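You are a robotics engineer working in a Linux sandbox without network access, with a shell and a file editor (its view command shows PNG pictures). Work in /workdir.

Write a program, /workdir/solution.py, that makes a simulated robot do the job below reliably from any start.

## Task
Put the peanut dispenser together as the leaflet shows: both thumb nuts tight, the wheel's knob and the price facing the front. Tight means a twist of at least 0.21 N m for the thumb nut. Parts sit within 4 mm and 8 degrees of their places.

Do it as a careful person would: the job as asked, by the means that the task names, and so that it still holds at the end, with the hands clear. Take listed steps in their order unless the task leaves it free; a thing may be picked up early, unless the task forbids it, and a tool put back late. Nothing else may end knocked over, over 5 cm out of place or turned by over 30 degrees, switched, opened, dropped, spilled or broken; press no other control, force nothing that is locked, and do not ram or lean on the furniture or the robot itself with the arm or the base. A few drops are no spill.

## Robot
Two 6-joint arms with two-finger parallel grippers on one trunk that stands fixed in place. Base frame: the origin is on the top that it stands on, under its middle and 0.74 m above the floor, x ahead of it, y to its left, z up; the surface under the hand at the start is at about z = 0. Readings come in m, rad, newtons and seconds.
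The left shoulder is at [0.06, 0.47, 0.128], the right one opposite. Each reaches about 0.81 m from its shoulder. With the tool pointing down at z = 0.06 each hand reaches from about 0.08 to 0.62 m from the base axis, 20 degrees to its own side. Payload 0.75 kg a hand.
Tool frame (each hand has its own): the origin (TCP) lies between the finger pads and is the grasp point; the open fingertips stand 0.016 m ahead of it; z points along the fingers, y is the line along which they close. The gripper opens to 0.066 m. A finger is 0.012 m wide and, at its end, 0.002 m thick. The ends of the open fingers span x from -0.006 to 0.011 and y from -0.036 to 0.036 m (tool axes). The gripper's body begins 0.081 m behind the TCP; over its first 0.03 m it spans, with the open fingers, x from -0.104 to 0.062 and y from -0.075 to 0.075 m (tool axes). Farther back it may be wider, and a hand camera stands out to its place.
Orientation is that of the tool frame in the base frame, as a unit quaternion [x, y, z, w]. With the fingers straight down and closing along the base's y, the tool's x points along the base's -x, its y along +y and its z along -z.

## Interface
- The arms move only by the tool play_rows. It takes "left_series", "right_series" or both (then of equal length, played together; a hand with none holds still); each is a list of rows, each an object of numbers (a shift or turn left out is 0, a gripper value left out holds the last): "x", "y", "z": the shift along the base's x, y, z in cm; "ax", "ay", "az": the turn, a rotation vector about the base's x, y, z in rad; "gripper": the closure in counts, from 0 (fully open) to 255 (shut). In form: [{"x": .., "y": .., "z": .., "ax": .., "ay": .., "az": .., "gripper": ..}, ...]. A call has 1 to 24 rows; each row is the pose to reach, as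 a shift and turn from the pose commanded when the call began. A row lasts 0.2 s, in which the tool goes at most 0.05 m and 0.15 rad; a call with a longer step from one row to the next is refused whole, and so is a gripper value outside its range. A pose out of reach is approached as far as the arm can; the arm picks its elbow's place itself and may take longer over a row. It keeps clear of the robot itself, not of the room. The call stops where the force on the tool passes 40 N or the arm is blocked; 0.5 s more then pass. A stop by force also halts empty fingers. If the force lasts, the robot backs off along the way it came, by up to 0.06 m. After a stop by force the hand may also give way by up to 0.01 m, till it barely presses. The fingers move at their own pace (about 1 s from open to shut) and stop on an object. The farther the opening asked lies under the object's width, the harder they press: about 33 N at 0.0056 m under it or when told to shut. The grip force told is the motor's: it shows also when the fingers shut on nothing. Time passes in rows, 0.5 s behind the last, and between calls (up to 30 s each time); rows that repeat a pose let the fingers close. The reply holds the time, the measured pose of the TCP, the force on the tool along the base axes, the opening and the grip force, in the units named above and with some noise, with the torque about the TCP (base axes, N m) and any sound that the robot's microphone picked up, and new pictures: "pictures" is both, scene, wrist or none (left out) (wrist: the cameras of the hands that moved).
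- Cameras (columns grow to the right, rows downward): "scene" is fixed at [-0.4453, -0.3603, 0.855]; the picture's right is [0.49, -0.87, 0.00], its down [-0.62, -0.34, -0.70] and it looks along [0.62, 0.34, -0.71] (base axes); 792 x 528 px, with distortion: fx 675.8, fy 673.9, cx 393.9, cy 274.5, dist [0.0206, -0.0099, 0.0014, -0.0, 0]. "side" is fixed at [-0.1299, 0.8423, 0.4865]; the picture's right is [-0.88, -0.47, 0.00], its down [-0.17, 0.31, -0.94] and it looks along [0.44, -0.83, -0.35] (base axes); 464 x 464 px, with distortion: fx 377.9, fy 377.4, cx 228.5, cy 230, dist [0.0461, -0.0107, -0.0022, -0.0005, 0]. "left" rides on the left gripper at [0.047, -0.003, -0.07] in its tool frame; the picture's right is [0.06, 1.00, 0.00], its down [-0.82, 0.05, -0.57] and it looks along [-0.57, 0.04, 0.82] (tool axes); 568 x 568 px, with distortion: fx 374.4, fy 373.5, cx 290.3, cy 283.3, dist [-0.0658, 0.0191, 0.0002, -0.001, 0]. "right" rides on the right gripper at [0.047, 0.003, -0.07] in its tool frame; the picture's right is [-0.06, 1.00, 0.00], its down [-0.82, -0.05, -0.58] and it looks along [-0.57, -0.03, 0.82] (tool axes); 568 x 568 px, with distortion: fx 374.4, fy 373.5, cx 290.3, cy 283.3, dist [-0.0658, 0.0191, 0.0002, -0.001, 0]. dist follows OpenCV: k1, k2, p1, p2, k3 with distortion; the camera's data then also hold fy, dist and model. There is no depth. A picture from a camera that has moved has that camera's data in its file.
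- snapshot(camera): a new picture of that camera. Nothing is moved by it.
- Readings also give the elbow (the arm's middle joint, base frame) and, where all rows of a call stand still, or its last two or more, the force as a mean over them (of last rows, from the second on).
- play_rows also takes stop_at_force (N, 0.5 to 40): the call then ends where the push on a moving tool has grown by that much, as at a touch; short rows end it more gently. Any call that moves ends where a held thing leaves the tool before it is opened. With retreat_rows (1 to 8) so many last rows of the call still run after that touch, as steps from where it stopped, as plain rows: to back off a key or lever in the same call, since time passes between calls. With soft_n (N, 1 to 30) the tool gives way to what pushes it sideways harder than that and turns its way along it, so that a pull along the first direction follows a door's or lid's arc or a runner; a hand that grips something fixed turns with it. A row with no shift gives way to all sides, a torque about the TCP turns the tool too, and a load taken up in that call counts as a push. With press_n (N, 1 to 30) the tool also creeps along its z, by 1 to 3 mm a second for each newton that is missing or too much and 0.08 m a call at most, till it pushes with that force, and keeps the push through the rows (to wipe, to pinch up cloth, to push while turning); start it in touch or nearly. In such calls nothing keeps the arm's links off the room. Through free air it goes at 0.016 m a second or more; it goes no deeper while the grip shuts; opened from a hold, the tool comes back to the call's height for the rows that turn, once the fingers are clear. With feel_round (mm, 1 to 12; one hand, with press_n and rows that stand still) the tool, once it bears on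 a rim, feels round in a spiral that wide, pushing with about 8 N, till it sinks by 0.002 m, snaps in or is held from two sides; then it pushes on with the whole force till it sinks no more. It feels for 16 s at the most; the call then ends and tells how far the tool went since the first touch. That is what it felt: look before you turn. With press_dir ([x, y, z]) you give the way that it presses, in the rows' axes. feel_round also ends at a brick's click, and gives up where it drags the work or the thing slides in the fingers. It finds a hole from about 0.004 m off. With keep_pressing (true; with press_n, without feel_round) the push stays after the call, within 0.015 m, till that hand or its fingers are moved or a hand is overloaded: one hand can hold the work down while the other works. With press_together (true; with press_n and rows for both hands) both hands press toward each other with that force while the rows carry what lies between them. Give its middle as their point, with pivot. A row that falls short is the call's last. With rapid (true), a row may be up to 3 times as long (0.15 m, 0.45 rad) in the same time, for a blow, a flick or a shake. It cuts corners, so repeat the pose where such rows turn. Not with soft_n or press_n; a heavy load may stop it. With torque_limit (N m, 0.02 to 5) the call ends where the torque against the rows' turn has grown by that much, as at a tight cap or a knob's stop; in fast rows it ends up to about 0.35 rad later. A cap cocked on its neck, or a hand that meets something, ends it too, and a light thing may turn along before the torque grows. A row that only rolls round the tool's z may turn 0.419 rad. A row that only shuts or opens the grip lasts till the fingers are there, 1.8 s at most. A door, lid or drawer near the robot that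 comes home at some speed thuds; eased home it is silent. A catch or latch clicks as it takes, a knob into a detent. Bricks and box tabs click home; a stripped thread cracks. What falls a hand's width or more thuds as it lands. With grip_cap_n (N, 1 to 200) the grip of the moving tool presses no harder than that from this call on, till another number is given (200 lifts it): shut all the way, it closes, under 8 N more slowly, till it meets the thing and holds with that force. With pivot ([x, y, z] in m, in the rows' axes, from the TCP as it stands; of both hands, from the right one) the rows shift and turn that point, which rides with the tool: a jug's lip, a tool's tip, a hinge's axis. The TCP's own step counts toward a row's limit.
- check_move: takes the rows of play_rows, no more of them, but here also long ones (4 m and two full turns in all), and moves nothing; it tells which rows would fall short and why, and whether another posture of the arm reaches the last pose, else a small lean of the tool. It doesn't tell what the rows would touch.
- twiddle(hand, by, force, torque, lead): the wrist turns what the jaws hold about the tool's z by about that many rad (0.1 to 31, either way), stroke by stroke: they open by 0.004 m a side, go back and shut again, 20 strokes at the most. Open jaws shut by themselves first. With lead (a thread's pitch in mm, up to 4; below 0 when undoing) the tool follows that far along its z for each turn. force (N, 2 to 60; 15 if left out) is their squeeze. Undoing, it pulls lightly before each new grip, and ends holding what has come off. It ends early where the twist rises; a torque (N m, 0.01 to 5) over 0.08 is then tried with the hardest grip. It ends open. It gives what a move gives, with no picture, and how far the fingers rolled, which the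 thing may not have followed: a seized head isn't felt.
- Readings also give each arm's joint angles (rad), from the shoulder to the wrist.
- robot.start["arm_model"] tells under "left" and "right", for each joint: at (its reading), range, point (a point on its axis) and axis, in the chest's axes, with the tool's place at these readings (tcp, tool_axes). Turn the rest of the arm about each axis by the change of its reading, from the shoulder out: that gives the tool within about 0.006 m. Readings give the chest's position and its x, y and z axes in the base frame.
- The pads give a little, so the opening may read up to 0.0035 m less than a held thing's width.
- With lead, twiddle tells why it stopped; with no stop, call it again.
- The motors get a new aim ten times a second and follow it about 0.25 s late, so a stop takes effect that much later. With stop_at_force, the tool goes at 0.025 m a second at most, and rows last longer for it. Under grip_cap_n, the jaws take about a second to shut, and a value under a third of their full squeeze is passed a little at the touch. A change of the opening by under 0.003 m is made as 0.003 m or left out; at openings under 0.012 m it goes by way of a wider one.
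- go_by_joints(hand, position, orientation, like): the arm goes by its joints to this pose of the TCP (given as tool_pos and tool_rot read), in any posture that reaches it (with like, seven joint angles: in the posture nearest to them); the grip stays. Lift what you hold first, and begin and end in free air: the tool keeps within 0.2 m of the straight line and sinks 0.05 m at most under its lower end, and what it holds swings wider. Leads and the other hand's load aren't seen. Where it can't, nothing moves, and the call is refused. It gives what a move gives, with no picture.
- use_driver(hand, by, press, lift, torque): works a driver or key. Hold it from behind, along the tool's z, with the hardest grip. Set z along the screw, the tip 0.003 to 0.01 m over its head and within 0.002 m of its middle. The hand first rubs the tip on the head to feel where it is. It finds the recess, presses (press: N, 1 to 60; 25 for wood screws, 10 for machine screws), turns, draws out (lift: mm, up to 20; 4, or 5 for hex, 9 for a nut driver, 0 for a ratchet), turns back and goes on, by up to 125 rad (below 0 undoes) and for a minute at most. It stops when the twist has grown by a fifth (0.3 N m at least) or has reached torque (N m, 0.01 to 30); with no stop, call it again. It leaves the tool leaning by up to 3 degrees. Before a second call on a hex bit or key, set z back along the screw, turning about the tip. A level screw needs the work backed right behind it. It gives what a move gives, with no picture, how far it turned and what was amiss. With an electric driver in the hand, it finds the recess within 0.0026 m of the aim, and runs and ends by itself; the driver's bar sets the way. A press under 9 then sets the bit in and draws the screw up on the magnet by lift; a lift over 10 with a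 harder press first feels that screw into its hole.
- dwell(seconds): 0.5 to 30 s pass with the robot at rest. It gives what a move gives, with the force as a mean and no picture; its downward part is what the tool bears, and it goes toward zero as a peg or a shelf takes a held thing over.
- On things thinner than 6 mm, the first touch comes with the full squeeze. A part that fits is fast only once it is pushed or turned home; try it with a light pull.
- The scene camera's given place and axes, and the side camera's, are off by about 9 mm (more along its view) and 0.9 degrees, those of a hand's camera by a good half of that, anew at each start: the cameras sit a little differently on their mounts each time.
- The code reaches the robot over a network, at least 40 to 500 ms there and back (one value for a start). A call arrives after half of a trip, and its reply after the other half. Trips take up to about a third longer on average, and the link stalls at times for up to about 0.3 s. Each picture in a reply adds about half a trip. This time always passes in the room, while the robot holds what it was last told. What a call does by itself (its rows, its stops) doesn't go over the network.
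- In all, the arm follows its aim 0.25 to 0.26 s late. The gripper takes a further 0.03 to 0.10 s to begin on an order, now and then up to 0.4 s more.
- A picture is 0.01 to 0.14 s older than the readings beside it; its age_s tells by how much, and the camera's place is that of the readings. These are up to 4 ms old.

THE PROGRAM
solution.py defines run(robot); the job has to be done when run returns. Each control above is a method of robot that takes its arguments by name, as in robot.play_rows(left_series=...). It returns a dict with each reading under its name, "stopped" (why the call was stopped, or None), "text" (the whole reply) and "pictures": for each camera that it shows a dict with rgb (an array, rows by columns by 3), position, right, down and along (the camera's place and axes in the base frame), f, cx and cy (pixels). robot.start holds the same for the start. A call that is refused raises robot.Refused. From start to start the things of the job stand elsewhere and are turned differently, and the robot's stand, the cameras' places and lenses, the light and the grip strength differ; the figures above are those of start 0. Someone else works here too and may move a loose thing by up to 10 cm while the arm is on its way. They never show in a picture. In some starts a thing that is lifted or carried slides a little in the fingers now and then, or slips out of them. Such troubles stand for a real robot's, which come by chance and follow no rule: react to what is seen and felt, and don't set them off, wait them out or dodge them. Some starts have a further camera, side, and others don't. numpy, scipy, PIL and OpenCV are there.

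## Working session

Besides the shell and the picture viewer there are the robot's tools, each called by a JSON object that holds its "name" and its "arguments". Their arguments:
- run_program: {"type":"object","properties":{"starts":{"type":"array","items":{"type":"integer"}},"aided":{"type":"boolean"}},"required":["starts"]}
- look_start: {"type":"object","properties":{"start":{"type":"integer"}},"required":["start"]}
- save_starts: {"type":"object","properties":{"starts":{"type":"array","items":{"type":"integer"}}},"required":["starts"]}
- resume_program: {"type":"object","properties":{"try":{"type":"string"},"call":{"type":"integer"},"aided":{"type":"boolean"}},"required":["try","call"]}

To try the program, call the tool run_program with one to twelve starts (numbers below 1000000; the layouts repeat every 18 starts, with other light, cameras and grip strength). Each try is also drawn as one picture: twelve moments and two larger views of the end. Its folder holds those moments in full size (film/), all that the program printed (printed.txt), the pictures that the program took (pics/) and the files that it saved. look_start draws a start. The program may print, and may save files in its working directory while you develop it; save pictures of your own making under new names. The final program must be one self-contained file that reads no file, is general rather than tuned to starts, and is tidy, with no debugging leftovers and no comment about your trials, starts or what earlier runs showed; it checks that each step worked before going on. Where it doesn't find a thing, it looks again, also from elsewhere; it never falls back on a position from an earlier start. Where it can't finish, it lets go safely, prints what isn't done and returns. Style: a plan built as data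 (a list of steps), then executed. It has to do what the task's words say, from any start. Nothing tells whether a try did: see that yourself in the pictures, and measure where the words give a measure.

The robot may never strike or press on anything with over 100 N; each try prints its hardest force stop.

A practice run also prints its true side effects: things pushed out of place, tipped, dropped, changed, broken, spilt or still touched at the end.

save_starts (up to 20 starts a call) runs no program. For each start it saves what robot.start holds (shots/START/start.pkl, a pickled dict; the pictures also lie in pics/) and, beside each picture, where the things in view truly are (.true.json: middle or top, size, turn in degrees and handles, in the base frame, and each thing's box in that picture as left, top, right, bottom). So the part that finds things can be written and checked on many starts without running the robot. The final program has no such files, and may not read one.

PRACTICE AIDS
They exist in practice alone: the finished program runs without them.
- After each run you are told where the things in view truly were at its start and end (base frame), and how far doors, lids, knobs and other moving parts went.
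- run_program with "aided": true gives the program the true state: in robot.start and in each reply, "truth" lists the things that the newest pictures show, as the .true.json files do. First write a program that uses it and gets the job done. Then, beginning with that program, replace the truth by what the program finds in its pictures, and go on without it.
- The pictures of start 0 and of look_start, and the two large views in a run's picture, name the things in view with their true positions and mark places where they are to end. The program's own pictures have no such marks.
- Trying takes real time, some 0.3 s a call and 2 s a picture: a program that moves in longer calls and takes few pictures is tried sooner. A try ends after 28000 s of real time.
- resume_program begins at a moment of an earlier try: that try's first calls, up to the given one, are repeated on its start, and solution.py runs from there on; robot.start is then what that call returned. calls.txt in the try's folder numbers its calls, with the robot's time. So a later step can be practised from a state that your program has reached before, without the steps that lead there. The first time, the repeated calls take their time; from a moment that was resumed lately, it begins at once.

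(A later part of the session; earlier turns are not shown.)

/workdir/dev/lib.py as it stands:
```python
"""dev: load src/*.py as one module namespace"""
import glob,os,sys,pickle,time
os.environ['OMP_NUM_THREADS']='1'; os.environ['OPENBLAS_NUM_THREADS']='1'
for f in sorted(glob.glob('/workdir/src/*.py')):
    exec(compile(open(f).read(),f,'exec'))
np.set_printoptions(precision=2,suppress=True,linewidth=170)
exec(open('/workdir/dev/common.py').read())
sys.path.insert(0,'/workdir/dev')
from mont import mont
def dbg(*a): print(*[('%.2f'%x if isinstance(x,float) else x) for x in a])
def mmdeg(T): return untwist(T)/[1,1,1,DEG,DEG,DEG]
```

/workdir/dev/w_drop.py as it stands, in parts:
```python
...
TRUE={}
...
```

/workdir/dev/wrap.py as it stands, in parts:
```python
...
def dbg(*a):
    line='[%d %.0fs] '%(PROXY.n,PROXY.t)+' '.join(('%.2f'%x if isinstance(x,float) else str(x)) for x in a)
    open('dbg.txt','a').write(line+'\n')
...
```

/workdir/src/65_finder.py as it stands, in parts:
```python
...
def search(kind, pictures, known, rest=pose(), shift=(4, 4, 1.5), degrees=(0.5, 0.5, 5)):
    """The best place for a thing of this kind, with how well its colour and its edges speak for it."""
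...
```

{"name": "run_program", "arguments": {"starts": [0,1,2,3,4,5,6,7,8,9,10,11], "aided": true}}

```text
start 0: the program ran to its end; ended at 1574 s after 736 calls; force stops 0; side effects: nut lid is still touched; picture: runs/022_start0/film.png
truly, at the start (base frame, m): catch dish middle [0.112, 0.116, 0.009], turned -136.0 degrees; measuring cup middle [0.151, -0.255, 0.02], turned 17.0 degrees; dispenser bridge middle [0.286, 0.174, 0.022], turned -92.0 degrees; price plate middle [0.356, 0.171, 0.03], turned -92.0 degrees; dispenser spout middle [0.509, -0.112, 0.021], turned 99.0 degrees; wheel housing middle [0.038, -0.282, 0.025], turned -108.0 degrees; paddle wheel middle [0.297, -0.225, 0.017], turned 101.0 degrees; clear hopper middle [0.386, -0.381, 0.054], turned 68.0 degrees; hopper lid middle [0.213, -0.414, 0.017], turned -53.0 degrees; thumb nut middle [0.119, -0.015, 0.008], turned 30.0 degrees; thumb nut middle [0.138, -0.18, 0.008], turned 104.0 degrees; dispenser foot middle [0.28, -0.08, 0.054], turned -90.0 degrees; drying board middle [0.308, 0.173, 0.009], turned -92.0 degrees; dispenser leaflet middle [0.553, 0.233, 0.133], turned -109.0 degrees; peanut case middle [0.555, -0.41, 0.065], turned -95.0 degrees
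truly, at the end (base frame, m): catch dish middle [0.112, 0.116, 0.009], turned -136.0 degrees; measuring cup middle [0.165, -0.325, 0.022], turned 12.0 degrees; dispenser bridge middle [0.286, 0.174, 0.022], turned -92.0 degrees; price plate middle [0.356, 0.171, 0.03], turned -92.0 degrees; dispenser spout middle [0.441, -0.121, 0.021], turned -89.0 degrees; wheel housing middle [0.082, -0.241, 0.025], turned 1.0 degrees; paddle wheel middle [0.388, -0.24, 0.017], turned 90.0 degrees; clear hopper middle [0.32, -0.329, 0.054], turned 0.0 degrees; hopper lid middle [0.205, -0.422, 0.154], turned -54.0 degrees; thumb nut middle [0.119, -0.015, 0.008], turned 30.0 degrees; thumb nut middle [0.141, -0.185, 0.008], turned -81.0 degrees; peanut case middle [0.555, -0.41, 0.065], turned -95.0 degrees; dispenser foot middle [0.28, -0.08, 0.054], turned -90.0 degrees; dispenser leaflet middle [0.553, 0.233, 0.133], turned -109.0 degrees; drying board middle [0.308, 0.173, 0.009], turned -92.0 degrees

start 1: the program ran to its end; ended at 2127 s after 1085 calls; force stops 0; side effects: none; picture: runs/022_start1/film.png
truly, at the start (base frame, m): catch dish middle [0.179, 0.127, 0.009], turned -137.0 degrees; measuring cup middle [0.219, -0.208, 0.02], turned 114.0 degrees; dispenser bridge middle [0.379, 0.223, 0.022], turned -112.0 degrees; price plate middle [0.443, 0.196, 0.03], turned -112.0 degrees; dispenser spout middle [0.141, -0.214, 0.021], turned -86.0 degrees; wheel housing middle [0.269, -0.385, 0.025], turned 130.0 degrees; paddle wheel middle [0.312, -0.212, 0.017], turned 157.0 degrees; clear hopper middle [0.468, -0.127, 0.054], turned 90.0 degrees; hopper lid middle [0.42, -0.344, 0.017], turned -142.0 degrees; thumb nut middle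 [0.184, 0.022, 0.008], turned -22.0 degrees; thumb nut middle [0.2, -0.074, 0.008], turned 35.0 degrees; dispenser foot middle [0.33, -0.03, 0.054], turned -90.0 degrees; drying board middle [0.4, 0.214, 0.009], turned -112.0 degrees; peanut case middle [0.605, -0.36, 0.065], turned -95.0 degrees
truly, at the end (base frame, m): catch dish middle [0.107, 0.059, 0.009], turned 180.0 degrees; measuring cup middle [0.229, -0.242, 0.02], turned 103.0 degrees; dispenser bridge middle [0.229, 0.236, 0.004], turned -1.0 degrees; price plate middle [0.485, 0.188, 0.003], turned -118.0 degrees; dispenser spout middle [0.142, -0.269, 0.023], turned -83.0 degrees; wheel housing middle [0.291, -0.331, 0.025], turned 0.0 degrees; paddle wheel middle [0.141, -0.125, 0.017], turned -136.0 degrees; clear hopper middle [0.397, -0.154, 0.038], turned 52.0 degrees; hopper lid middle [0.079, -0.214, 0.017], turned 180.0 degrees; thumb nut middle [0.196, 0.027, 0.008], turned 172.0 degrees; thumb nut middle [0.2, -0.074, 0.008], turned 35.0 degrees; peanut case middle [0.605, -0.36, 0.065], turned -95.0 degrees; drying board middle [0.399, 0.215, 0.009], turned -112.0 degrees

start 2: the program ran to its end; ended at 1860 s after 888 calls; force stops 2, the hardest at 52 N; side effects: none; picture: runs/022_start2/film.png
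truly, at the start (base frame, m): catch dish middle [0.373, 0.137, 0.009], turned 62.0 degrees; measuring cup middle [0.176, -0.228, 0.02], turned -8.0 degrees; dispenser bridge middle [0.207, 0.197, 0.022], turned -86.0 degrees; price plate middle [0.277, 0.202, 0.03], turned -86.0 degrees; dispenser spout middle [0.495, -0.169, 0.021], turned -108.0 degrees; wheel housing middle [0.159, -0.349, 0.025], turned -160.0 degrees; paddle wheel middle [0.267, -0.267, 0.017], turned -104.0 degrees; clear hopper middle [0.34, -0.401, 0.054], turned 112.0 degrees; hopper lid middle [0.213, -0.526, 0.017], turned -106.0 degrees; thumb nut middle [0.098, -0.009, 0.008], turned -58.0 degrees; thumb nut middle [0.178, -0.093, 0.008], turned 2.0 degrees; peanut case middle [0.555, -0.41, 0.065], turned -95.0 degrees; drying board middle [0.229, 0.198, 0.009], turned -86.0 degrees; dispenser leaflet middle [0.595, 0.152, 0.133], turned -87.0 degrees; dispenser foot middle [0.28, -0.08, 0.054], turned -90.0 degrees
truly, at the end (base frame, m): catch dish middle [0.073, 0.122, 0.009], turned 135.0 degrees; measuring cup middle [0.195, -0.238, 0.02], turned 21.0 degrees; dispenser bridge middle [0.179, 0.193, 0.019], turned -124.0 degrees; price plate middle [0.344, 0.208, 0.021], turned 0.0 degrees; dispenser spout middle [0.434, -0.18, 0.021], turned 0.0 degrees; wheel housing middle [0.198, -0.288, 0.028], turned 106.0 degrees; paddle wheel middle [0.287, -0.266, 0.017], turned 135.0 degrees; clear hopper middle [0.245, -0.357, 0.028], turned 139.0 degrees; hopper lid middle [0.375, -0.33, 0.017], turned 0.0 degrees; thumb nut middle [0.098, -0.009, 0.008], turned -58.0 degrees; thumb nut middle [0.164, -0.091, 0.008], turned 180.0 degrees; drying board middle [0.229, 0.198,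 0.009], turned -86.0 degrees; dispenser leaflet middle [0.595, 0.152, 0.133], turned -87.0 degrees; dispenser foot middle [0.28, -0.08, 0.054], turned -90.0 degrees; peanut case middle [0.555, -0.41, 0.065], turned -95.0 degrees

start 3: the program ran to its end; ended at 1296 s after 704 calls; force stops 0; side effects: nut lid is still touched; picture: runs/022_start3/film.png
truly, at the start (base frame, m): catch dish middle [0.088, 0.106, 0.009], turned -54.0 degrees; measuring cup middle [0.021, -0.231, 0.02], turned -41.0 degrees; dispenser bridge middle [0.27, 0.176, 0.022], turned -83.0 degrees; price plate middle [0.339, 0.185, 0.03], turned -83.0 degrees; dispenser spout middle [0.368, -0.265, 0.021], turned -107.0 degrees; wheel housing middle [0.48, -0.188, 0.025], turned -117.0 degrees; paddle wheel middle [0.266, -0.253, 0.017], turned 43.0 degrees; clear hopper middle [0.393, -0.417, 0.054], turned -89.0 degrees; hopper lid middle [0.228, -0.388, 0.017], turned -59.0 degrees; thumb nut middle [0.111, -0.007, 0.008], turned -45.0 degrees; thumb nut middle [0.113, -0.144, 0.008], turned 13.0 degrees; dispenser leaflet middle [0.528, 0.246, 0.133], turned -77.0 degrees; peanut case middle [0.555, -0.41, 0.065], turned -95.0 degrees; drying board middle [0.292, 0.179, 0.009], turned -83.0 degrees
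truly, at the end (base frame, m): catch dish middle [0.088, 0.106, 0.009], turned -54.0 degrees; measuring cup middle [0.084, -0.237, 0.02], turned -16.0 degrees; dispenser bridge middle [0.27, 0.176, 0.022], turned -83.0 degrees; price plate middle [0.339, 0.185, 0.03], turned -83.0 degrees; dispenser spout middle [0.384, -0.268, 0.021], turned 89.0 degrees; wheel housing middle [0.413, -0.118, 0.025], turned -1.0 degrees; paddle wheel middle [0.262, -0.275, 0.017], turned 180.0 degrees; clear hopper middle [0.236, -0.5, 0.055], turned -20.0 degrees; hopper lid middle [0.23, -0.376, 0.064], turned -62.0 degrees; thumb nut middle [0.083, 0.211, 0.008], turned 171.0 degrees; thumb nut middle [0.113, -0.144, 0.008], turned 13.0 degrees; dispenser foot middle [0.28, -0.08, 0.054], turned -90.0 degrees; peanut case middle [0.555, -0.41, 0.065], turned -95.0 degrees; dispenser leaflet middle [0.528, 0.246, 0.133], turned -77.0 degrees; drying board middle [0.292, 0.179, 0.009], turned -83.0 degrees

start 4: the program ran to its end; ended at 2588 s after 1125 calls; force stops 0; side effects: none; picture: runs/022_start4/film.png
truly, at the start (base frame, m): catch dish middle [0.117, 0.173, 0.009], turned -37.0 degrees; measuring cup middle [0.157, 0.001, 0.02], turned -110.0 degrees; dispenser bridge middle [0.294, 0.191, 0.022], turned -75.0 degrees; price plate middle [0.362, 0.209, 0.03], turned -75.0 degrees; dispenser spout middle [0.172, -0.245, 0.021], turned 111.0 degrees; wheel housing middle [-0.009, -0.332, 0.025], turned 3.0 degrees; paddle wheel middle [0.314, -0.23, 0.017], turned -75.0 degrees; clear hopper middle [0.361, -0.405, 0.054], turned 71.0 degrees; hopper lid middle [0.224, -0.48, 0.017], turned -84.0 degrees; thumb nut middle [0.147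, -0.083, 0.008], turned 9.0 degrees; thumb nut middle [0.142, -0.161, 0.008], turned -4.0 degrees; peanut case middle [0.555, -0.41, 0.065], turned -95.0 degrees; drying board middle [0.316, 0.197, 0.009], turned -75.0 degrees; dispenser leaflet middle [0.557, 0.131, 0.133], turned -96.0 degrees
truly, at the end (base frame, m): catch dish middle [0.138, 0.063, 0.009], turned 0.0 degrees; measuring cup middle [0.078, -0.087, 0.02], turned -83.0 degrees; dispenser bridge middle [0.14, 0.209, 0.004], turned -180.0 degrees; price plate middle [0.363, 0.217, 0.035], turned -77.0 degrees; dispenser spout middle [0.168, -0.237, 0.021], turned -1.0 degrees; wheel housing middle [0.077, -0.266, 0.025], turned 0.0 degrees; paddle wheel middle [0.237, -0.27, 0.017], turned 137.0 degrees; clear hopper middle [0.265, -0.355, 0.028], turned 47.0 degrees; hopper lid middle [0.374, -0.33, 0.017], turned 0.0 degrees; thumb nut middle [0.258, 0.327, 0.008], turned -13.0 degrees; thumb nut middle [0.142, -0.161, 0.008], turned -4.0 degrees; dispenser leaflet middle [0.557, 0.131, 0.133], turned -96.0 degrees; drying board middle [0.316, 0.197, 0.009], turned -75.0 degrees; peanut case middle [0.555, -0.41, 0.065], turned -95.0 degrees; dispenser foot middle [0.28, -0.08, 0.054], turned -90.0 degrees

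start 5: the program ran to its end; ended at 2472 s after 1077 calls; force stops 0; side effects: none; picture: runs/022_start5/film.png
truly, at the start (base frame, m): catch dish middle [0.264, 0.258, 0.009], turned 171.0 degrees; measuring cup middle [0.261, 0.13, 0.02], turned 178.0 degrees; dispenser bridge middle [0.385, 0.203, 0.022], turned -84.0 degrees; price plate middle [0.454, 0.211, 0.03], turned -84.0 degrees; dispenser spout middle [0.136, -0.289, 0.021], turned 27.0 degrees; wheel housing middle [0.455, -0.318, 0.025], turned -148.0 degrees; paddle wheel middle [0.265, -0.224, 0.017], turned 51.0 degrees; clear hopper middle [0.345, -0.412, 0.054], turned -94.0 degrees; hopper lid middle [0.495, -0.152, 0.017], turned -45.0 degrees; thumb nut middle [0.213, -0.003, 0.008], turned -2.0 degrees; thumb nut middle [0.154, -0.093, 0.008], turned 176.0 degrees; dispenser foot middle [0.33, -0.03, 0.054], turned -90.0 degrees; drying board middle [0.407, 0.205, 0.009], turned -84.0 degrees; dispenser leaflet middle [0.605, 0.148, 0.133], turned -91.0 degrees; peanut case middle [0.605, -0.36, 0.065], turned -95.0 degrees
truly, at the end (base frame, m): catch dish middle [0.139, 0.003, 0.009], turned 0.0 degrees; measuring cup middle [0.23, 0.125, 0.02], turned 165.0 degrees; dispenser bridge middle [0.229, 0.268, 0.004], turned 1.0 degrees; price plate middle [0.489, 0.227, 0.007], turned -88.0 degrees; dispenser spout middle [0.126, -0.267, 0.023], turned 26.0 degrees; wheel housing middle [0.441, -0.297, 0.025], turned -180.0 degrees; paddle wheel middle [0.354, -0.233, 0.017], turned -45.0 degrees; clear hopper middle [0.255, -0.397, 0.028], turned -104.0 degrees; hopper lid middle [0.229, -0.208, 0.017], turned -180.0 degrees; thumb nut middle [0.139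, 0.09, 0.008], turned -52.0 degrees; thumb nut middle [0.154, -0.093, 0.008], turned 176.0 degrees; dispenser leaflet middle [0.605, 0.148, 0.133], turned -91.0 degrees; drying board middle [0.406, 0.205, 0.009], turned -83.0 degrees; dispenser foot middle [0.33, -0.03, 0.054], turned -90.0 degrees; peanut case middle [0.605, -0.36, 0.065], turned -95.0 degrees

start 6: the program ran to its end; ended at 1470 s after 750 calls; force stops 0; side effects: nut lid is still touched; picture: runs/022_start6/film.png
truly, at the start (base frame, m): catch dish middle [0.143, 0.197, 0.009], turned 43.0 degrees; measuring cup middle [0.148, 0.033, 0.02], turned 162.0 degrees; dispenser bridge middle [0.306, 0.178, 0.022], turned -87.0 degrees; price plate middle [0.376, 0.181, 0.03], turned -87.0 degrees; dispenser spout middle [0.411, -0.054, 0.021], turned -108.0 degrees; wheel housing middle [0.466, -0.212, 0.025], turned -41.0 degrees; paddle wheel middle [0.216, -0.263, 0.017], turned -177.0 degrees; clear hopper middle [0.369, -0.366, 0.054], turned -93.0 degrees; hopper lid middle [0.233, -0.441, 0.017], turned 131.0 degrees; thumb nut middle [0.164, -0.074, 0.008], turned 34.0 degrees; thumb nut middle [0.106, -0.09, 0.008], turned -132.0 degrees; dispenser foot middle [0.28, -0.08, 0.054], turned -90.0 degrees; peanut case middle [0.555, -0.41, 0.065], turned -95.0 degrees; drying board middle [0.328, 0.179, 0.009], turned -87.0 degrees; dispenser leaflet middle [0.585, 0.137, 0.133], turned -85.0 degrees
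truly, at the end (base frame, m): catch dish middle [0.143, 0.197, 0.009], turned 43.0 degrees; measuring cup middle [0.166, 0.061, 0.02], turned -100.0 degrees; dispenser bridge middle [0.306, 0.178, 0.022], turned -87.0 degrees; price plate middle [0.376, 0.181, 0.03], turned -87.0 degrees; dispenser spout middle [0.39, -0.04, 0.023], turned -95.0 degrees; wheel housing middle [0.436, -0.21, 0.025], turned 179.0 degrees; paddle wheel middle [0.225, -0.274, 0.017], turned 0.0 degrees; clear hopper middle [0.374, -0.331, 0.054], turned -180.0 degrees; hopper lid middle [0.233, -0.446, 0.11], turned 125.0 degrees; thumb nut middle [0.164, -0.074, 0.008], turned 34.0 degrees; thumb nut middle [0.073, -0.178, 0.008], turned -46.0 degrees; peanut case middle [0.555, -0.41, 0.065], turned -95.0 degrees; dispenser foot middle [0.28, -0.08, 0.054], turned -90.0 degrees; drying board middle [0.328, 0.179, 0.009], turned -87.0 degrees

start 7: the program ran to its end; ended at 1587 s after 774 calls; force stops 0; side effects: nut bridge is still touched; picture: runs/022_start7/film.png
truly, at the start (base frame, m): catch dish middle [0.133, 0.092, 0.009], turned -10.0 degrees; measuring cup middle [0.224, -0.201, 0.02], turned -163.0 degrees; dispenser bridge middle [0.33, 0.195, 0.022], turned -93.0 degrees; price plate middle [0.4, 0.192, 0.03], turned -93.0 degrees; dispenser spout middle [0.198, -0.28, 0.021], turned 98.0 degrees; wheel housing middle [0.472, -0.418, 0.025], turned -84.0 degrees; paddle wheel middle [0.382, -0.188, 0.017], turned -75.0 degrees; clear hopper middle [0.491, -0.159, 0.054], turned -106.0 degrees; hopper lid middle [0.37, -0.328, 0.017], turned 70.0 degrees; thumb nut middle [0.18, 0.004, 0.008], turned -20.0 degrees; thumb nut middle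 [0.201, -0.092, 0.008], turned -107.0 degrees; dispenser foot middle [0.33, -0.03, 0.054], turned -90.0 degrees; drying board middle [0.352, 0.194, 0.009], turned -93.0 degrees; peanut case middle [0.605, -0.36, 0.065], turned -95.0 degrees; dispenser leaflet middle [0.571, 0.193, 0.133], turned -85.0 degrees
truly, at the end (base frame, m): catch dish middle [0.11, 0.093, 0.009], turned -180.0 degrees; measuring cup middle [0.202, -0.209, 0.02], turned 79.0 degrees; dispenser bridge middle [0.33, 0.196, 0.066], turned -92.0 degrees; price plate middle [0.4, 0.192, 0.03], turned -93.0 degrees; dispenser spout middle [0.203, -0.298, 0.021], turned 0.0 degrees; wheel housing middle [0.294, -0.297, 0.025], turned 1.0 degrees; paddle wheel middle [0.115, -0.177, 0.017], turned -44.0 degrees; clear hopper middle [0.198, 0.213, 0.054], turned -90.0 degrees; hopper lid middle [0.412, -0.328, 0.017], turned 90.0 degrees; thumb nut middle [0.17, -0.001, 0.008], turned 130.0 degrees; thumb nut middle [0.201, -0.092, 0.008], turned -107.0 degrees; drying board middle [0.352, 0.194, 0.009], turned -93.0 degrees; dispenser leaflet middle [0.571, 0.193, 0.133], turned -85.0 degrees; dispenser foot middle [0.33, -0.03, 0.054], turned -90.0 degrees; peanut case middle [0.605, -0.36, 0.065], turned -95.0 degrees

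start 8: the program ran to its end; ended at 1956 s after 1034 calls; force stops 0; side effects: nut bridge is still touched; picture: runs/022_start8/film.png
truly, at the start (base frame, m): catch dish middle [0.117, 0.192, 0.009], turned 79.0 degrees; measuring cup middle [0.358, 0.137, 0.02], turned 169.0 degrees; dispenser bridge middle [0.218, 0.198, 0.022], turned -90.0 degrees; price plate middle [0.288, 0.198, 0.03], turned -90.0 degrees; dispenser spout middle [0.42, -0.029, 0.021], turned 127.0 degrees; wheel housing middle [0.141, -0.224, 0.025], turned 49.0 degrees; paddle wheel middle [0.283, -0.18, 0.017], turned -85.0 degrees; clear hopper middle [0.394, -0.258, 0.054], turned -98.0 degrees; hopper lid middle [0.271, -0.412, 0.017], turned -158.0 degrees; thumb nut middle [0.109, 0.001, 0.008], turned -108.0 degrees; thumb nut middle [0.166, -0.122, 0.008], turned -165.0 degrees; dispenser foot middle [0.28, -0.03, 0.054], turned -90.0 degrees; drying board middle [0.241, 0.198, 0.009], turned -90.0 degrees; peanut case middle [0.555, -0.36, 0.065], turned -95.0 degrees; dispenser leaflet middle [0.579, 0.24, 0.133], turned -91.0 degrees
truly, at the end (base frame, m): catch dish middle [0.076, 0.205, 0.009], turned 0.0 degrees; measuring cup middle [0.44, 0.088, 0.02], turned -41.0 degrees; dispenser bridge middle [0.216, 0.198, 0.066], turned -89.0 degrees; price plate middle [0.288, 0.198, 0.03], turned -90.0 degrees; dispenser spout middle [0.431, -0.045, 0.023], turned 129.0 degrees; wheel housing middle [0.108, -0.182, 0.025], turned -1.0 degrees; paddle wheel middle [0.229, -0.215, 0.017], turned 1.0 degrees; clear hopper middle [0.379, -0.27, 0.054], turned -1.0 degrees; hopper lid middle [0.441, -0.15, 0.017], turned 0.0 degrees; thumb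 nut middle [0.381, 0.238, 0.008], turned 156.0 degrees; thumb nut middle [0.166, -0.122, 0.008], turned -165.0 degrees; drying board middle [0.241, 0.198, 0.009], turned -90.0 degrees; dispenser foot middle [0.28, -0.03, 0.054], turned -90.0 degrees; dispenser leaflet middle [0.579, 0.24, 0.133], turned -91.0 degrees; peanut case middle [0.555, -0.36, 0.065], turned -95.0 degrees

start 9: the program ran to its end; ended at 2223 s after 983 calls; force stops 0; side effects: nut bridge is still touched; picture: runs/022_start9/film.png
truly, at the start (base frame, m): catch dish middle [0.125, 0.131, 0.009], turned 166.0 degrees; measuring cup middle [0.235, 0.13, 0.02], turned 118.0 degrees; dispenser bridge middle [0.411, 0.249, 0.022], turned -88.0 degrees; price plate middle [0.481, 0.251, 0.03], turned -88.0 degrees; dispenser spout middle [0.205, -0.26, 0.021], turned -170.0 degrees; wheel housing middle [0.476, -0.019, 0.025], turned -18.0 degrees; paddle wheel middle [0.334, -0.205, 0.017], turned -100.0 degrees; clear hopper middle [0.457, -0.307, 0.054], turned -110.0 degrees; hopper lid middle [0.21, -0.38, 0.017], turned -152.0 degrees; thumb nut middle [0.318, 0.142, 0.008], turned -159.0 degrees; thumb nut middle [0.19, 0.011, 0.008], turned 17.0 degrees; dispenser foot middle [0.33, -0.03, 0.054], turned -90.0 degrees; drying board middle [0.433, 0.25, 0.009], turned -88.0 degrees; peanut case middle [0.605, -0.36, 0.065], turned -95.0 degrees; dispenser leaflet middle [0.663, 0.257, 0.133], turned -87.0 degrees
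truly, at the end (base frame, m): catch dish middle [0.11, 0.145, 0.009], turned 179.0 degrees; measuring cup middle [0.139, -0.002, 0.02], turned 133.0 degrees; dispenser bridge middle [0.407, 0.249, 0.066], turned -89.0 degrees; price plate middle [0.481, 0.251, 0.03], turned -88.0 degrees; dispenser spout middle [0.2, -0.331, 0.023], turned -163.0 degrees; wheel housing middle [0.199, -0.062, 0.025], turned 44.0 degrees; paddle wheel middle [0.255, -0.248, 0.017], turned -1.0 degrees; clear hopper middle [0.436, -0.304, 0.054], turned 179.0 degrees; hopper lid middle [0.138, -0.273, 0.017], turned 0.0 degrees; thumb nut middle [0.232, 0.174, 0.008], turned -69.0 degrees; thumb nut middle [0.19, 0.011, 0.008], turned 17.0 degrees; drying board middle [0.433, 0.25, 0.009], turned -88.0 degrees; dispenser leaflet middle [0.663, 0.257, 0.133], turned -87.0 degrees; dispenser foot middle [0.33, -0.03, 0.054], turned -90.0 degrees; peanut case middle [0.605, -0.36, 0.065], turned -95.0 degrees

start 10: the program ran to its end; ended at 1930 s after 1038 calls; force stops 0; side effects: none; picture: runs/022_start10/film.png
truly, at the start (base frame, m): catch dish middle [0.149, 0.176, 0.009], turned 69.0 degrees; measuring cup middle [0.489, -0.054, 0.02], turned -59.0 degrees; dispenser bridge middle [0.32, 0.195, 0.022], turned -90.0 degrees; price plate middle [0.39, 0.195, 0.03], turned -90.0 degrees; dispenser spout middle [0.488, -0.144, 0.021], turned 135.0 degrees; wheel housing middle [0.193, -0.318, 0.025], turned 135.0 degrees; paddle wheel middle [0.218, -0.187, 0.017], turned -128.0 degrees; clear hopper middle [0.41, -0.33, 0.054], turned 96.0 degrees; hopper lid middle [0.308, -0.348, 0.017], turned -88.0 degrees; thumb nut middle [0.193, -0.008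, 0.008], turned 19.0 degrees; thumb nut middle [0.208, -0.083, 0.008], turned 67.0 degrees; dispenser foot middle [0.33, -0.03, 0.054], turned -90.0 degrees; drying board middle [0.343, 0.195, 0.009], turned -90.0 degrees; dispenser leaflet middle [0.539, 0.226, 0.133], turned -93.0 degrees; peanut case middle [0.605, -0.36, 0.065], turned -95.0 degrees
truly, at the end (base frame, m): catch dish middle [0.141, 0.061, 0.009], turned -1.0 degrees; measuring cup middle [0.493, 0.008, 0.023], turned -14.0 degrees; dispenser bridge middle [0.176, 0.21, 0.004], turned 0.0 degrees; price plate middle [0.235, 0.117, 0.021], turned 0.0 degrees; dispenser spout middle [0.439, -0.184, 0.021], turned -91.0 degrees; wheel housing middle [0.137, -0.271, 0.025], turned 179.0 degrees; paddle wheel middle [0.173, -0.125, 0.017], turned -136.0 degrees; clear hopper middle [0.439, -0.332, 0.054], turned 179.0 degrees; hopper lid middle [0.286, -0.333, 0.017], turned -91.0 degrees; thumb nut middle [0.112, -0.03, 0.008], turned -130.0 degrees; thumb nut middle [0.171, -0.069, 0.008], turned 70.0 degrees; drying board middle [0.341, 0.195, 0.009], turned -89.0 degrees; dispenser foot middle [0.33, -0.03, 0.054], turned -90.0 degrees; dispenser leaflet middle [0.539, 0.226, 0.133], turned -93.0 degrees; peanut case middle [0.605, -0.36, 0.065], turned -95.0 degrees

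start 11: the program ran to its end; ended at 1939 s after 950 calls; force stops 0; side effects: nut bridge is still touched; picture: runs/022_start11/film.png
truly, at the start (base frame, m): catch dish middle [0.181, 0.202, 0.009], turned -45.0 degrees; measuring cup middle [0.455, 0.133, 0.02], turned -84.0 degrees; dispenser bridge middle [0.324, 0.168, 0.022], turned -90.0 degrees; price plate middle [0.394, 0.168, 0.03], turned -90.0 degrees; dispenser spout middle [0.544, -0.247, 0.021], turned -95.0 degrees; wheel housing middle [0.202, -0.27, 0.025], turned 159.0 degrees; paddle wheel middle [0.372, -0.234, 0.017], turned -88.0 degrees; clear hopper middle [0.439, -0.489, 0.054], turned -59.0 degrees; hopper lid middle [0.304, -0.447, 0.017], turned -104.0 degrees; thumb nut middle [0.142, -0.063, 0.008], turned 70.0 degrees; thumb nut middle [0.168, -0.115, 0.008], turned -177.0 degrees; dispenser foot middle [0.33, -0.08, 0.054], turned -90.0 degrees; drying board middle [0.347, 0.168, 0.009], turned -90.0 degrees; dispenser leaflet middle [0.617, 0.175, 0.133], turned -90.0 degrees; peanut case middle [0.605, -0.41, 0.065], turned -95.0 degrees
truly, at the end (base frame, m): catch dish middle [0.082, 0.118, 0.009], turned 133.0 degrees; measuring cup middle [0.141, -0.002, 0.02], turned 39.0 degrees; dispenser bridge middle [0.323, 0.168, 0.066], turned -89.0 degrees; price plate middle [0.394, 0.168, 0.03], turned -90.0 degrees; dispenser spout middle [0.437, -0.307, 0.021], turned 180.0 degrees; wheel housing middle [0.229, -0.273, 0.025], turned -1.0 degrees; paddle wheel middle [0.343, -0.198, 0.017], turned 99.0 degrees; clear hopper middle [0.473, -0.442, 0.028], turned -95.0 degrees; hopper lid middle [0.304, -0.447, 0.017], turned -104.0 degrees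; thumb nut middle [0.142, -0.063, 0.008], turned 70.0 degrees; thumb nut middle [0.176, 0.086, 0.008], turned -128.0 degrees; drying board middle [0.347, 0.168, 0.009], turned -90.0 degrees; dispenser foot middle [0.33, -0.08, 0.054], turned -90.0 degrees; dispenser leaflet middle [0.617, 0.175, 0.133], turned -90.0 degrees; peanut case middle [0.605, -0.41, 0.065], turned -95.0 degrees
```

```bash
cd /workdir; python - <<'E'
import glob,re
rows={}
for f in sorted(glob.glob('runs/022_*/dbg.txt'),key=lambda f:int(f.split('start')[1].split('/')[0])):
    n=f.split('start')[1].split('/')[0]; tilt=None; fell=False
    for l in open(f):
        if 'FELL' in l: fell=True; tilt=None
        if fell and ' TRUE ' in l and tilt is None: tilt=re.findall(r', (-?\d+)\)',l),l.split()[-3]
        if 'RESULT' in l:
            k=l.split()[3]; legs=eval(re.search(r"\[.*?\]",l.split('RESULT')[1].replace("[(array","<")).group(0))
            rows.setdefault(k,[]).append((n,l.split()[0][1:],l.split()[4],tilt,[x[:30] for x in legs if x!='let fall'],re.findall(r', (-?\d+)\)',l))); fell=False; tilt=None
        if 'Traceback' in l: print('CRASH',n)
for k,v in rows.items():
    print(k, sum(r[2]=='ok' and not r[4] and (r[3] is None or r[3][0][0]=='0' and float(r[3][1])<5) for r in v),'plain')
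    for r in v:
        if not(r[2]=='ok' and not r[4] and (r[3] is None or r[3][0][0]=='0' and float(r[3][1])<5)): print('   ',*r)
E
```

```text
cup 5 plain
    0 238 FAILED (['0'], '0.00') ['the cup is not where it was', 'the cup is not to be seen'] ['88']
    4 132 ok (['0'], '0.00') ['the cup is not where it was'] ['0']
    6 160 ok (['88'], '88.00') [] ['0']
    7 168 ok (['88'], '88.00') [] ['0']
    8 221 ok (['88'], '88.00') ['the cup is not where it was'] ['0']
    9 242 ok (['88'], '88.00') [] ['0']
    10 190 FAILED None ['the cup is not to be seen', 'the cup is not to be seen'] ['81']
nut 4 plain
    3 264 ok (['0', '0'], '180.00') [] ['0', '0']
    4 368 ok (['180', '0'], '180.00') ['the left arm stopped: stopped '] ['0', '0']
    5 306 ok (['0', '0'], '0.00') ['the left arm stopped: stopped '] ['0', '0']
    6 305 ok (['0', '0'], '180.00') [] ['0', '0']
    8 386 ok (['0', '0'], '180.00') [] ['0', '0']
    9 399 ok (['180', '0'], '180.00') [] ['0', '0']
    10 271 ok (['0', '180'], '0.00') ['the nut is not where it was'] ['0', '180']
    11 380 ok (['0', '180'], '180.00') ['the nut is not where it was'] ['0', '0']
spout 7 plain
    1 338 FAILED None ['the spout is not to be seen', 'the spout is not to be seen'] ['65']
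    5 434 FAILED None ['the spout is not to be seen', 'the spout is not to be seen'] ['65']
    6 455 FAILED None ['the spout is not to be seen', 'the spout is not to be seen'] ['65']
    8 517 FAILED None ['the spout is not to be seen', 'the spout is not to be seen'] ['65']
    9 527 FAILED None ['the spout is not to be seen', 'the spout is not to be seen'] ['65']
housing 7 plain
    0 513 ok (['90'], '90.00') ['the housing is not where it wa'] ['0']
    3 447 ok (['90'], '90.00') [] ['0']
    7 412 ok (['0'], '0.00') ['the housing is not where it wa'] ['0']
    10 455 ok (['90'], '90.00') [] ['0']
    11 557 ok (['90'], '90.00') [] ['0']
wheel 1 plain
    0 585 ok (['60'], '0.00') [] ['60']
    1 530 ok (['120'], '0.00') [] ['120']
    3 521 ok (['120'], '0.00') [] ['120']
    4 589 ok (['180'], '0.00') [] ['180']
    5 581 ok (['180'], '0.00') [] ['180']
    6 598 ok (['60'], '0.00') [] ['60']
    7 488 ok (['180'], '0.00') [] ['180']
    8 662 ok (['60'], '0.00') [] ['60']
    9 693 ok (['60'], '0.00') [] ['60']
    10 531 ok (['120'], '0.00') [] ['120']
    11 597 FAILED None ['no hand can get at the wheel'] ['120']
hopper 6 plain
    1 660 FAILED None ['the hopper is not to be seen', 'the hopper is not to be seen'] ['83']
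    2 498 FAILED None ['the hopper is not to be seen', 'the hopper is not to be seen'] ['85']
    3 630 FAILED None ['the hopper is not to be seen', 'the hopper is not to be seen'] ['93']
    4 720 FAILED None ['the hopper is not to be seen', 'the hopper is not to be seen'] ['90']
    5 703 FAILED None ['the hopper is not to be seen', 'the hopper is not to be seen'] ['90']
    11 711 FAILED None ['the hopper is not to be seen', 'the hopper is not to be seen'] ['90']
lid 7 plain
    0 721 FAILED (['0'], '0.00') ['there is no free place for the', 'there is no free place for the', 'there is no free place for the', 'there is no free place for the'] ['0']
    2 598 ok (['0'], '0.00') ['the right arm stopped: stopped', 'the right arm stopped: stopped', 'the fingers do not get round t'] ['0']
    3 689 FAILED (['0'], '0.00') ['there is no free place for the', 'there is no free place for the', 'there is no free place for the', 'there is no free place for the'] ['0']
    6 735 FAILED (['0'], '0.00') ['there is no free place for the', 'there is no free place for the', 'there is no free place for the', 'there is no free place for the'] ['0']
    11 778 FAILED None ['the fingers do not get round t', 'the fingers do not get round t', 'the fingers do not get round t', 'the fingers do not get round t', 'the fingers do not get round t'] ['0']
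dish 7 plain
    0 726 FAILED None ['there is no free place for the', 'there is no free place for the', 'there is no free place for the', 'there is no free place for the', 'there is no free place for the'] ['0']
    3 694 FAILED None ['there is no free place for the', 'there is no free place for the', 'there is no free place for the', 'there is no free place for the', 'there is no free place for the'] ['0']
    6 740 FAILED None ['there is no free place for the', 'there is no free place for the', 'there is no free place for the', 'there is no free place for the', 'there is no free place for the'] ['0']
    8 972 ok (['0'], '180.00') ['the dish is not where it was'] ['0']
    10 888 ok (['0'], '180.00') ['the dish is not where it was'] ['0']
bridge 4 plain
    0 731 FAILED None ['there is no free place for the', 'there is no free place for the', 'there is no free place for the', 'there is no free place for the', 'there is no free place for the'] ['0']
    2 814 FAILED None ['the bridge is not to be seen', 'the bridge is not to be seen'] ['164']
    3 699 FAILED None ['there is no free place for the', 'there is no free place for the', 'there is no free place for the', 'there is no free place for the', 'there is no free place for the'] ['0']
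    6 745 FAILED None ['there is no free place for the', 'there is no free place for the', 'there is no free place for the', 'there is no free place for the', 'there is no free place for the'] ['0']
    7 769 FAILED (['0'], '0.00') ['there is no free place for the', 'there is no free place for the', 'there is no free place for the', 'there is no free place for the'] ['0']
    8 1029 FAILED (['0'], '0.00') ['there is no free place for the', 'there is no free place for the', 'there is no free place for the', 'there is no free place for the'] ['0']
    9 978 FAILED (['0'], '0.00') ['there is no free place for the', 'there is no free place for the', 'there is no free place for the', 'there is no free place for the'] ['0']
    11 945 FAILED (['0'], '0.00') ['there is no free place for the', 'there is no free place for the', 'there is no free place for the', 'there is no free place for the'] ['0']
plate 1 plain
    0 736 FAILED None ['there is no free place for the', 'there is no free place for the', 'there is no free place for the', 'there is no free place for the', 'there is no free place for the'] ['0']
    1 1085 FAILED None ['the plate is not to be seen', 'the plate is not to be seen'] ['90']
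    3 704 FAILED None ['there is no free place for the', 'there is no free place for the', 'there is no free place for the', 'there is no free place for the', 'there is no free place for the'] ['0']
    4 1125 FAILED None ['the plate is not to be seen', 'the plate is not to be seen'] ['14']
    5 1077 FAILED None ['the plate is not to be seen', 'the plate is not to be seen'] ['85']
    6 750 FAILED None ['there is no free place for the', 'there is no free place for the', 'there is no free place for the', 'there is no free place for the', 'there is no free place for the'] ['0']
    7 774 FAILED None ['there is no free place for the', 'there is no free place for the', 'there is no free place for the', 'there is no free place for the', 'there is no free place for the'] ['0']
    8 1034 FAILED None ['there is no free place for the', 'there is no free place for the', 'there is no free place for the', 'there is no free place for the', 'there is no free place for the'] ['0']
    9 983 FAILED None ['there is no free place for the', 'there is no free place for the', 'there is no free place for the', 'there is no free place for the', 'there is no free place for the'] ['0']
    10 1038 ok (['1'], '0.00') [] ['0']
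    11 950 FAILED None ['there is no free place for the', 'there is no free place for the', 'there is no free place for the', 'there is no free place for the', 'there is no free place for the'] ['0']
```

```bash
cd /workdir && for n in 3 6 8; do echo == $n; awk '/CHECKPOINT 1 /,/CHECKPOINT 2 /' runs/022_start$n/dbg.txt | grep -E "TRUE|FELL|found|FETCH|RESULT|TROUBLE|take" | sed 's/array//g' | cut -c1-200; done; for n in 8; do echo == $n; awk '/CHECKPOINT 7 /,/CHECKPOINT 8 /' runs/022_start$n/dbg.txt | grep -E "TRUE|FELL|found|FETCH|RESULT|TROUBLE|take" | sed 's/array//g' | cut -c1-200; done
```

```text
== 3
[115 227s] FETCH left nut nut right tilt 20 [0.87, 0.87] None
[115 227s] TRUE nut [(([111.,  -7.,   8.]), -45.0, 0), (([ 113., -144.,    8.]), 13.0, 0)] mine [106.76  -8.41   7.5 ] 0.00 tilt 20
[118 232s] take nut 0.82 [ 0.53  0.48 -0.41  0.03  0.03 -1.17]
[123 237s] take nut 0.70 [-0.13  0.07  0.21  0.03  0.12 -0.74]
[132 250s] FELL nut [155.73  -0.99  70.44]
[132 250s] TROUBLE let fall
[141 273s] found nut 0.77 [108.48 -47.67   0.    -0.98   0.  ]
[148 292s] found nut 0.73 [107.76 -48.35  15.   178.2  180.  ]
[148 292s] FETCH left nut nut left tilt -135 [7.35] [ 80. 210.]
[148 292s] TRUE nut [(([111.,  -7.,   8.]), -45.0, 0), (([ 113., -144.,    8.]), 13.0, 0)] mine [107.76 -48.35   7.5 ] 180.00 tilt -135
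[152 318s] take nut 0.56 [-0.18  0.73  2.49  0.5   0.67 -4.01]
[155 321s] take nut 0.49 [-0.28  0.72 -0.61  0.2  -0.38  0.78]
[188 373s] take nut 0.49 [ 1.75 -0.14  0.44  2.73  0.8  -0.11]
[188 373s] FETCH left nut nut left tilt -45 [6.86] [ 80. 210.]
[188 373s] TRUE nut [(([ 77., 211.,  14.]), 88.0, 90), (([ 113., -144.,    8.]), 13.0, 0)] mine [ 72.07 210.5   12.94] 90.80 tilt -45
[193 387s] take nut 0.77 [ 2.12 -0.36 -0.51 -0.37 -0.67 -0.08]
[196 390s] take nut 0.63 [-2.77 -0.29  0.95 -0.25  0.11  0.12]
[229 437s] take nut 0.89 [-1.16 -1.54 -0.11  0.12 -0.02  3.35]
[229 437s] FETCH left nut nut left tilt -20 [1.02, 1.87] None
[229 437s] TRUE nut [(([ 82., 209.,   8.]), 23.0, 0), (([ 113., -144.,    8.]), 13.0, 0)] mine [ 78.84 208.45   7.39] 0.13 tilt -20
[232 454s] take nut 0.71 [-1.04 -0.42 -0.93 -0.48  0.04 -0.54]
[234 456s] take nut 0.66 [-0.1  -0.52 -0.23 -0.47  0.29  0.32]
[264 501s] take nut 0.71 [-1.35 -0.24 -1.28  0.   -0.8   3.65]
[264 501s] RESULT nut ok ['let fall'] [(([ 83., 211.,   8.]), 171.0, 0), (([ 113., -144.,    8.]), 13.0, 0)]
== 6
[161 344s] FETCH left nut nut right tilt 20 [0.87, 0.87] None
[161 344s] TRUE nut [(([164., -74.,   8.]), 34.0, 0), (([106., -90.,   8.]), -132.0, 0)] mine [111.29 -89.15   7.5 ] 0.00 tilt 20
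[164 349s] take nut 0.82 [ 0.94 -1.48 -0.95 -0.18 -0.53  1.33]
[166 351s] take nut 0.66 [ 0.29 -0.54  0.26 -0.32 -0.99  1.21]
[180 370s] FELL nut [154.22 -63.37  72.43]
[180 370s] TROUBLE let fall
[189 391s] found nut 0.74 [ 113.36 -129.89    0.     -0.22    0.  ]
[196 410s] found nut 0.67 [ 113.12 -130.89   15.   -176.23  180.  ]
[196 410s] FETCH left nut nut right tilt -135 [7.36] [  80. -180.]
[196 410s] TRUE nut [(([164., -74.,   8.]), 34.0, 0), (([106., -90.,   8.]), -132.0, 0)] mine [ 113.12 -130.89    7.5 ] 180.00 tilt -135
[201 434s] take nut 0.60 [-0.23 -1.37  2.11  0.22 -0.58  0.28]
[203 436s] take nut 0.51 [ 0.01  0.09 -0.83  0.18  0.08  0.47]
[234 482s] take nut 0.45 [ 1.59 -5.53  0.13  1.13  0.95 -0.07]
[234 482s] FETCH left nut nut right tilt -45 [6.83] [  80. -180.]
[234 482s] TRUE nut [(([164., -74.,   8.]), 34.0, 0), (([  67., -174.,   14.]), 88.0, 90)] mine [  72.38 -174.32   13.09] 90.95 tilt -45
[239 497s] take nut 0.75 [ 2.58  0.54 -2.28  0.25 -0.66  0.03]
[241 499s] take nut 0.63 [-3.56  0.33  1.21  0.05  0.14 -0.1 ]
[269 542s] take nut 0.77 [ 1.6  -1.29 -0.56 -0.41 -0.11 -3.64]
[269 542s] FETCH left nut nut right tilt 20 [0.95] None
[269 542s] TRUE nut [(([164., -74.,   8.]), 34.0, 0), (([  76., -179.,    8.]), -113.0, 0)] mine [  81.58 -181.23    6.94] 0.43 tilt 20
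[273 550s] take nut 0.83 [ 0.37  1.34 -0.61 -0.12 -0.08 -1.47]
[276 553s] take nut 0.68 [ 0.09 -0.6   0.3  -0.78 -0.1  -1.56]
[305 593s] take nut 0.82 [-0.33  0.76 -1.03 -0.15 -0.34 -0.11]
[305 593s] RESULT nut ok ['let fall'] [(([164., -74.,   8.]), 34.0, 0), (([  73., -178.,    8.]), -46.0, 0)]
== 8
[222 438s] FETCH left nut nut left tilt 10 [1.08, 1.65, 0.67] None
[222 438s] TRUE nut [(([109.,   1.,   8.]), -108.0, 0), (([ 166., -122.,    8.]), -165.0, 0)] mine [111.1    2.04   7.5 ] 0.00 tilt 10
[228 453s] take nut 0.69 [ 0.75  0.58 -0.34  0.3  -0.66 -1.07]
[233 459s] take nut 0.65 [-0.48 -0.2   0.23  0.05  0.04 -1.12]
[249 481s] FELL nut [138.28   3.97  60.6 ]
[249 481s] TROUBLE let fall
[258 503s] found nut 0.81 [80.98 41.9   0.    0.07  0.  ]
[265 523s] found nut 0.73 [  80.4    42.3    15.   -175.19  180.  ]
[265 523s] FETCH left nut nut left tilt 135 [7.49] [380. 240.]
[265 523s] TRUE nut [(([109.,   1.,   8.]), -108.0, 0), (([ 166., -122.,    8.]), -165.0, 0)] mine [80.4 42.3  7.5] 180.00 tilt 135
[268 535s] take nut 0.59 [-0.05 -0.07  0.46  0.19  1.53  0.25]
[272 540s] take nut 0.54 [ 0.22 -0.08  0.03  0.23  0.45 -1.66]
[303 592s] take nut 0.57 [ 1.81  0.45  1.44 -0.41 -0.78 -0.07]
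[303 592s] FETCH left nut nut left tilt 45 [6.85] [380. 240.]
[303 592s] TRUE nut [(([380., 232.,  14.]), -180.0, 90), (([ 166., -122.,    8.]), -165.0, 0)] mine [380.51 231.06  13.09] 89.22 tilt 45
[308 605s] take nut 0.74 [-0.93  0.85 -2.28  0.21  0.02  0.02]
[317 616s] take nut 0.69 [-0.33 -0.22  0.92 -0.39 -0.1   0.  ]
[349 663s] take nut 0.82 [ 0.14 -0.71  0.63 -0.68  0.08 -1.33]
[349 663s] FETCH left nut nut left tilt 10 [0.57] None
[349 663s] TRUE nut [(([380., 239.,   8.]), -111.0, 0), (([ 166., -122.,    8.]), -165.0, 0)] mine [380.15 239.38   8.13] 0.68 tilt 10
[353 674s] take nut 0.73 [ 0.4   0.56 -0.23 -0.68 -0.21 -1.64]
[357 678s] take nut 0.65 [ 0.34  0.04  0.63  0.45  0.06 -1.71]
[386 719s] take nut 0.80 [ 1.6  -1.05  0.62 -0.21  0.56  0.29]
[386 719s] RESULT nut ok ['let fall'] [(([381., 238.,   8.]), 156.0, 0), (([ 166., -122.,    8.]), -165.0, 0)]
== 8
[808 1550s] FETCH dish dish left tilt 10 [1.35, 1.6] None
[808 1550s] TRUE dish [(([117., 192.,   9.]), 79.0, 0)] mine [119.02 193.37   9.  ] 0.00 tilt 10
[812 1561s] take dish 0.87 [-0.63 -0.04 -0.55 -0.18  0.06 -0.02]
[816 1566s] take dish 0.80 [-0.15  0.    0.51 -0.1  -0.08 -0.03]
[832 1588s] FELL dish [131.18 171.56  65.12]
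[832 1588s] TROUBLE let fall
[842 1611s] found dish 0.95 [114.07 197.97  18.   -99.91 180.  ]
[849 1631s] found dish 0.91 [ 114.38  196.98   18.   -100.02  180.  ]
[849 1631s] FETCH dish dish left tilt -145 [7.4] [110. 210.]
[849 1631s] TRUE dish [(([112., 196.,   9.]), 80.0, 0)] mine [114.38 196.98   9.  ] 180.00 tilt -145
[851 1639s] take dish 0.97 [-0.68 -0.1  -0.23  0.08 -0.13 -0.07]
[854 1642s] take dish 0.98 [0.07 0.19 0.09 0.13 0.06 0.  ]
[883 1685s] take dish 0.79 [ 0.79 -1.45  0.57 -1.36 -0.06  0.09]
[883 1685s] FETCH dish dish left tilt 45 [6.79] [ 80. 210.]
[883 1685s] TRUE dish [(([116., 207.,  50.]), 180.0, 90)] mine [119.57 208.77  49.22] 89.94 tilt 45
[888 1701s] take dish 0.30 [-0.54 -0.59 -2.69  0.61 -0.05 -0.01]
[888 1701s] TROUBLE the dish is not where it was
[898 1724s] found dish 0.83 [ 128.48  208.37   50.   -179.93   90.  ]
[905 1743s] found dish 0.83 [ 127.49  207.96   50.   -179.91   90.  ]
[905 1743s] FETCH dish dish left tilt 45 [6.79] [ 80. 210.]
[905 1743s] TRUE dish [(([116., 207.,  50.]), 180.0, 90)] mine [118.49 207.95  50.  ] 90.00 tilt 45
[909 1757s] take dish 0.77 [ 0.14 -1.   -0.96 -0.39  0.43 -0.15]
[912 1760s] take dish 0.78 [ 0.15 -0.12 -0.08  0.09  0.01  0.05]
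[944 1809s] take dish 0.88 [ 0.94 -0.11 -0.2  -0.09  0.01  0.62]
[944 1809s] FETCH dish dish left tilt 10 [1.39, 1.64] None
[944 1809s] TRUE dish [(([ 78., 208.,   9.]), 0.0, 0)] mine [ 80.94 209.9    8.8 ] 0.09 tilt 10
[946 1812s] take dish 0.87 [-0.22 -0.15 -0.34 -0.24 -0.1  -0.03]
[949 1816s] take dish 0.80 [ 0.1  -0.08  0.58  0.16  0.07 -0.07]
[972 1845s] take dish 0.86 [-0.79 -4.06 -0.6  -0.29  0.07  0.37]
[972 1845s] RESULT dish ok ['let fall', 'the dish is not where it was'] [(([ 76., 205.,   9.]), 0.0, 0)]
```

```bash
cd /workdir && cat dev/show.py; python dev/show.py 022_8:812,851,883,946 -c 4 -s 0.8
```

```text
exec(open('/workdir/dev/lib.py').read())
# show.py run:call,call ... [-c cols] [-s scale]: pictures with the noted outlines
args=sys.argv[1:]; cols=3; sc=0.67
if '-c' in args: i=args.index('-c'); cols=int(args[i+1]); del args[i:i+2]
if '-s' in args: i=args.index('-s'); sc=float(args[i+1]); del args[i:i+2]
class A: joints=None
ims=[]
for a in args:
    r,calls=a.split(':'); d=glob.glob('/workdir/runs/'+r.replace('_','_start'))[0]
    log,notes=pickle.load(open(d+'/log.pkl','rb')); snaps=[l for l in log if l[1]=='snapshot']
    if '-' in calls: lo,hi=map(int,calls.split('-')); sel=[l for l in snaps if lo<=l[0]<=hi]
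    else: sel=[[l for l in snaps if l[0]<=int(c)][-1] for c in calls.split(',')]
    for n,_,kw,rep in sel:
        p=Picture(picture_data(d,log,n),A); ns=[x for x in notes if x[1]==n]
        its=[(SHAPES[k],f) for k,f in ns[-1][4]] if ns else []
        ims.append(draw(p,[(s,f,[o for o in its if o[1] is not f]) for s,f in its],1.5,True,'%s:%d %s'%(r,n,'%s %s'%(ns[-1][0],ns[-1][4][0][0]) if ns else '')))
if os.path.exists('v/a.jpg'): os.remove('v/a.jpg')
mont(ims,cols,'v/a.jpg',sc); print(len(ims))
4
```

View /workdir/v/a.jpg

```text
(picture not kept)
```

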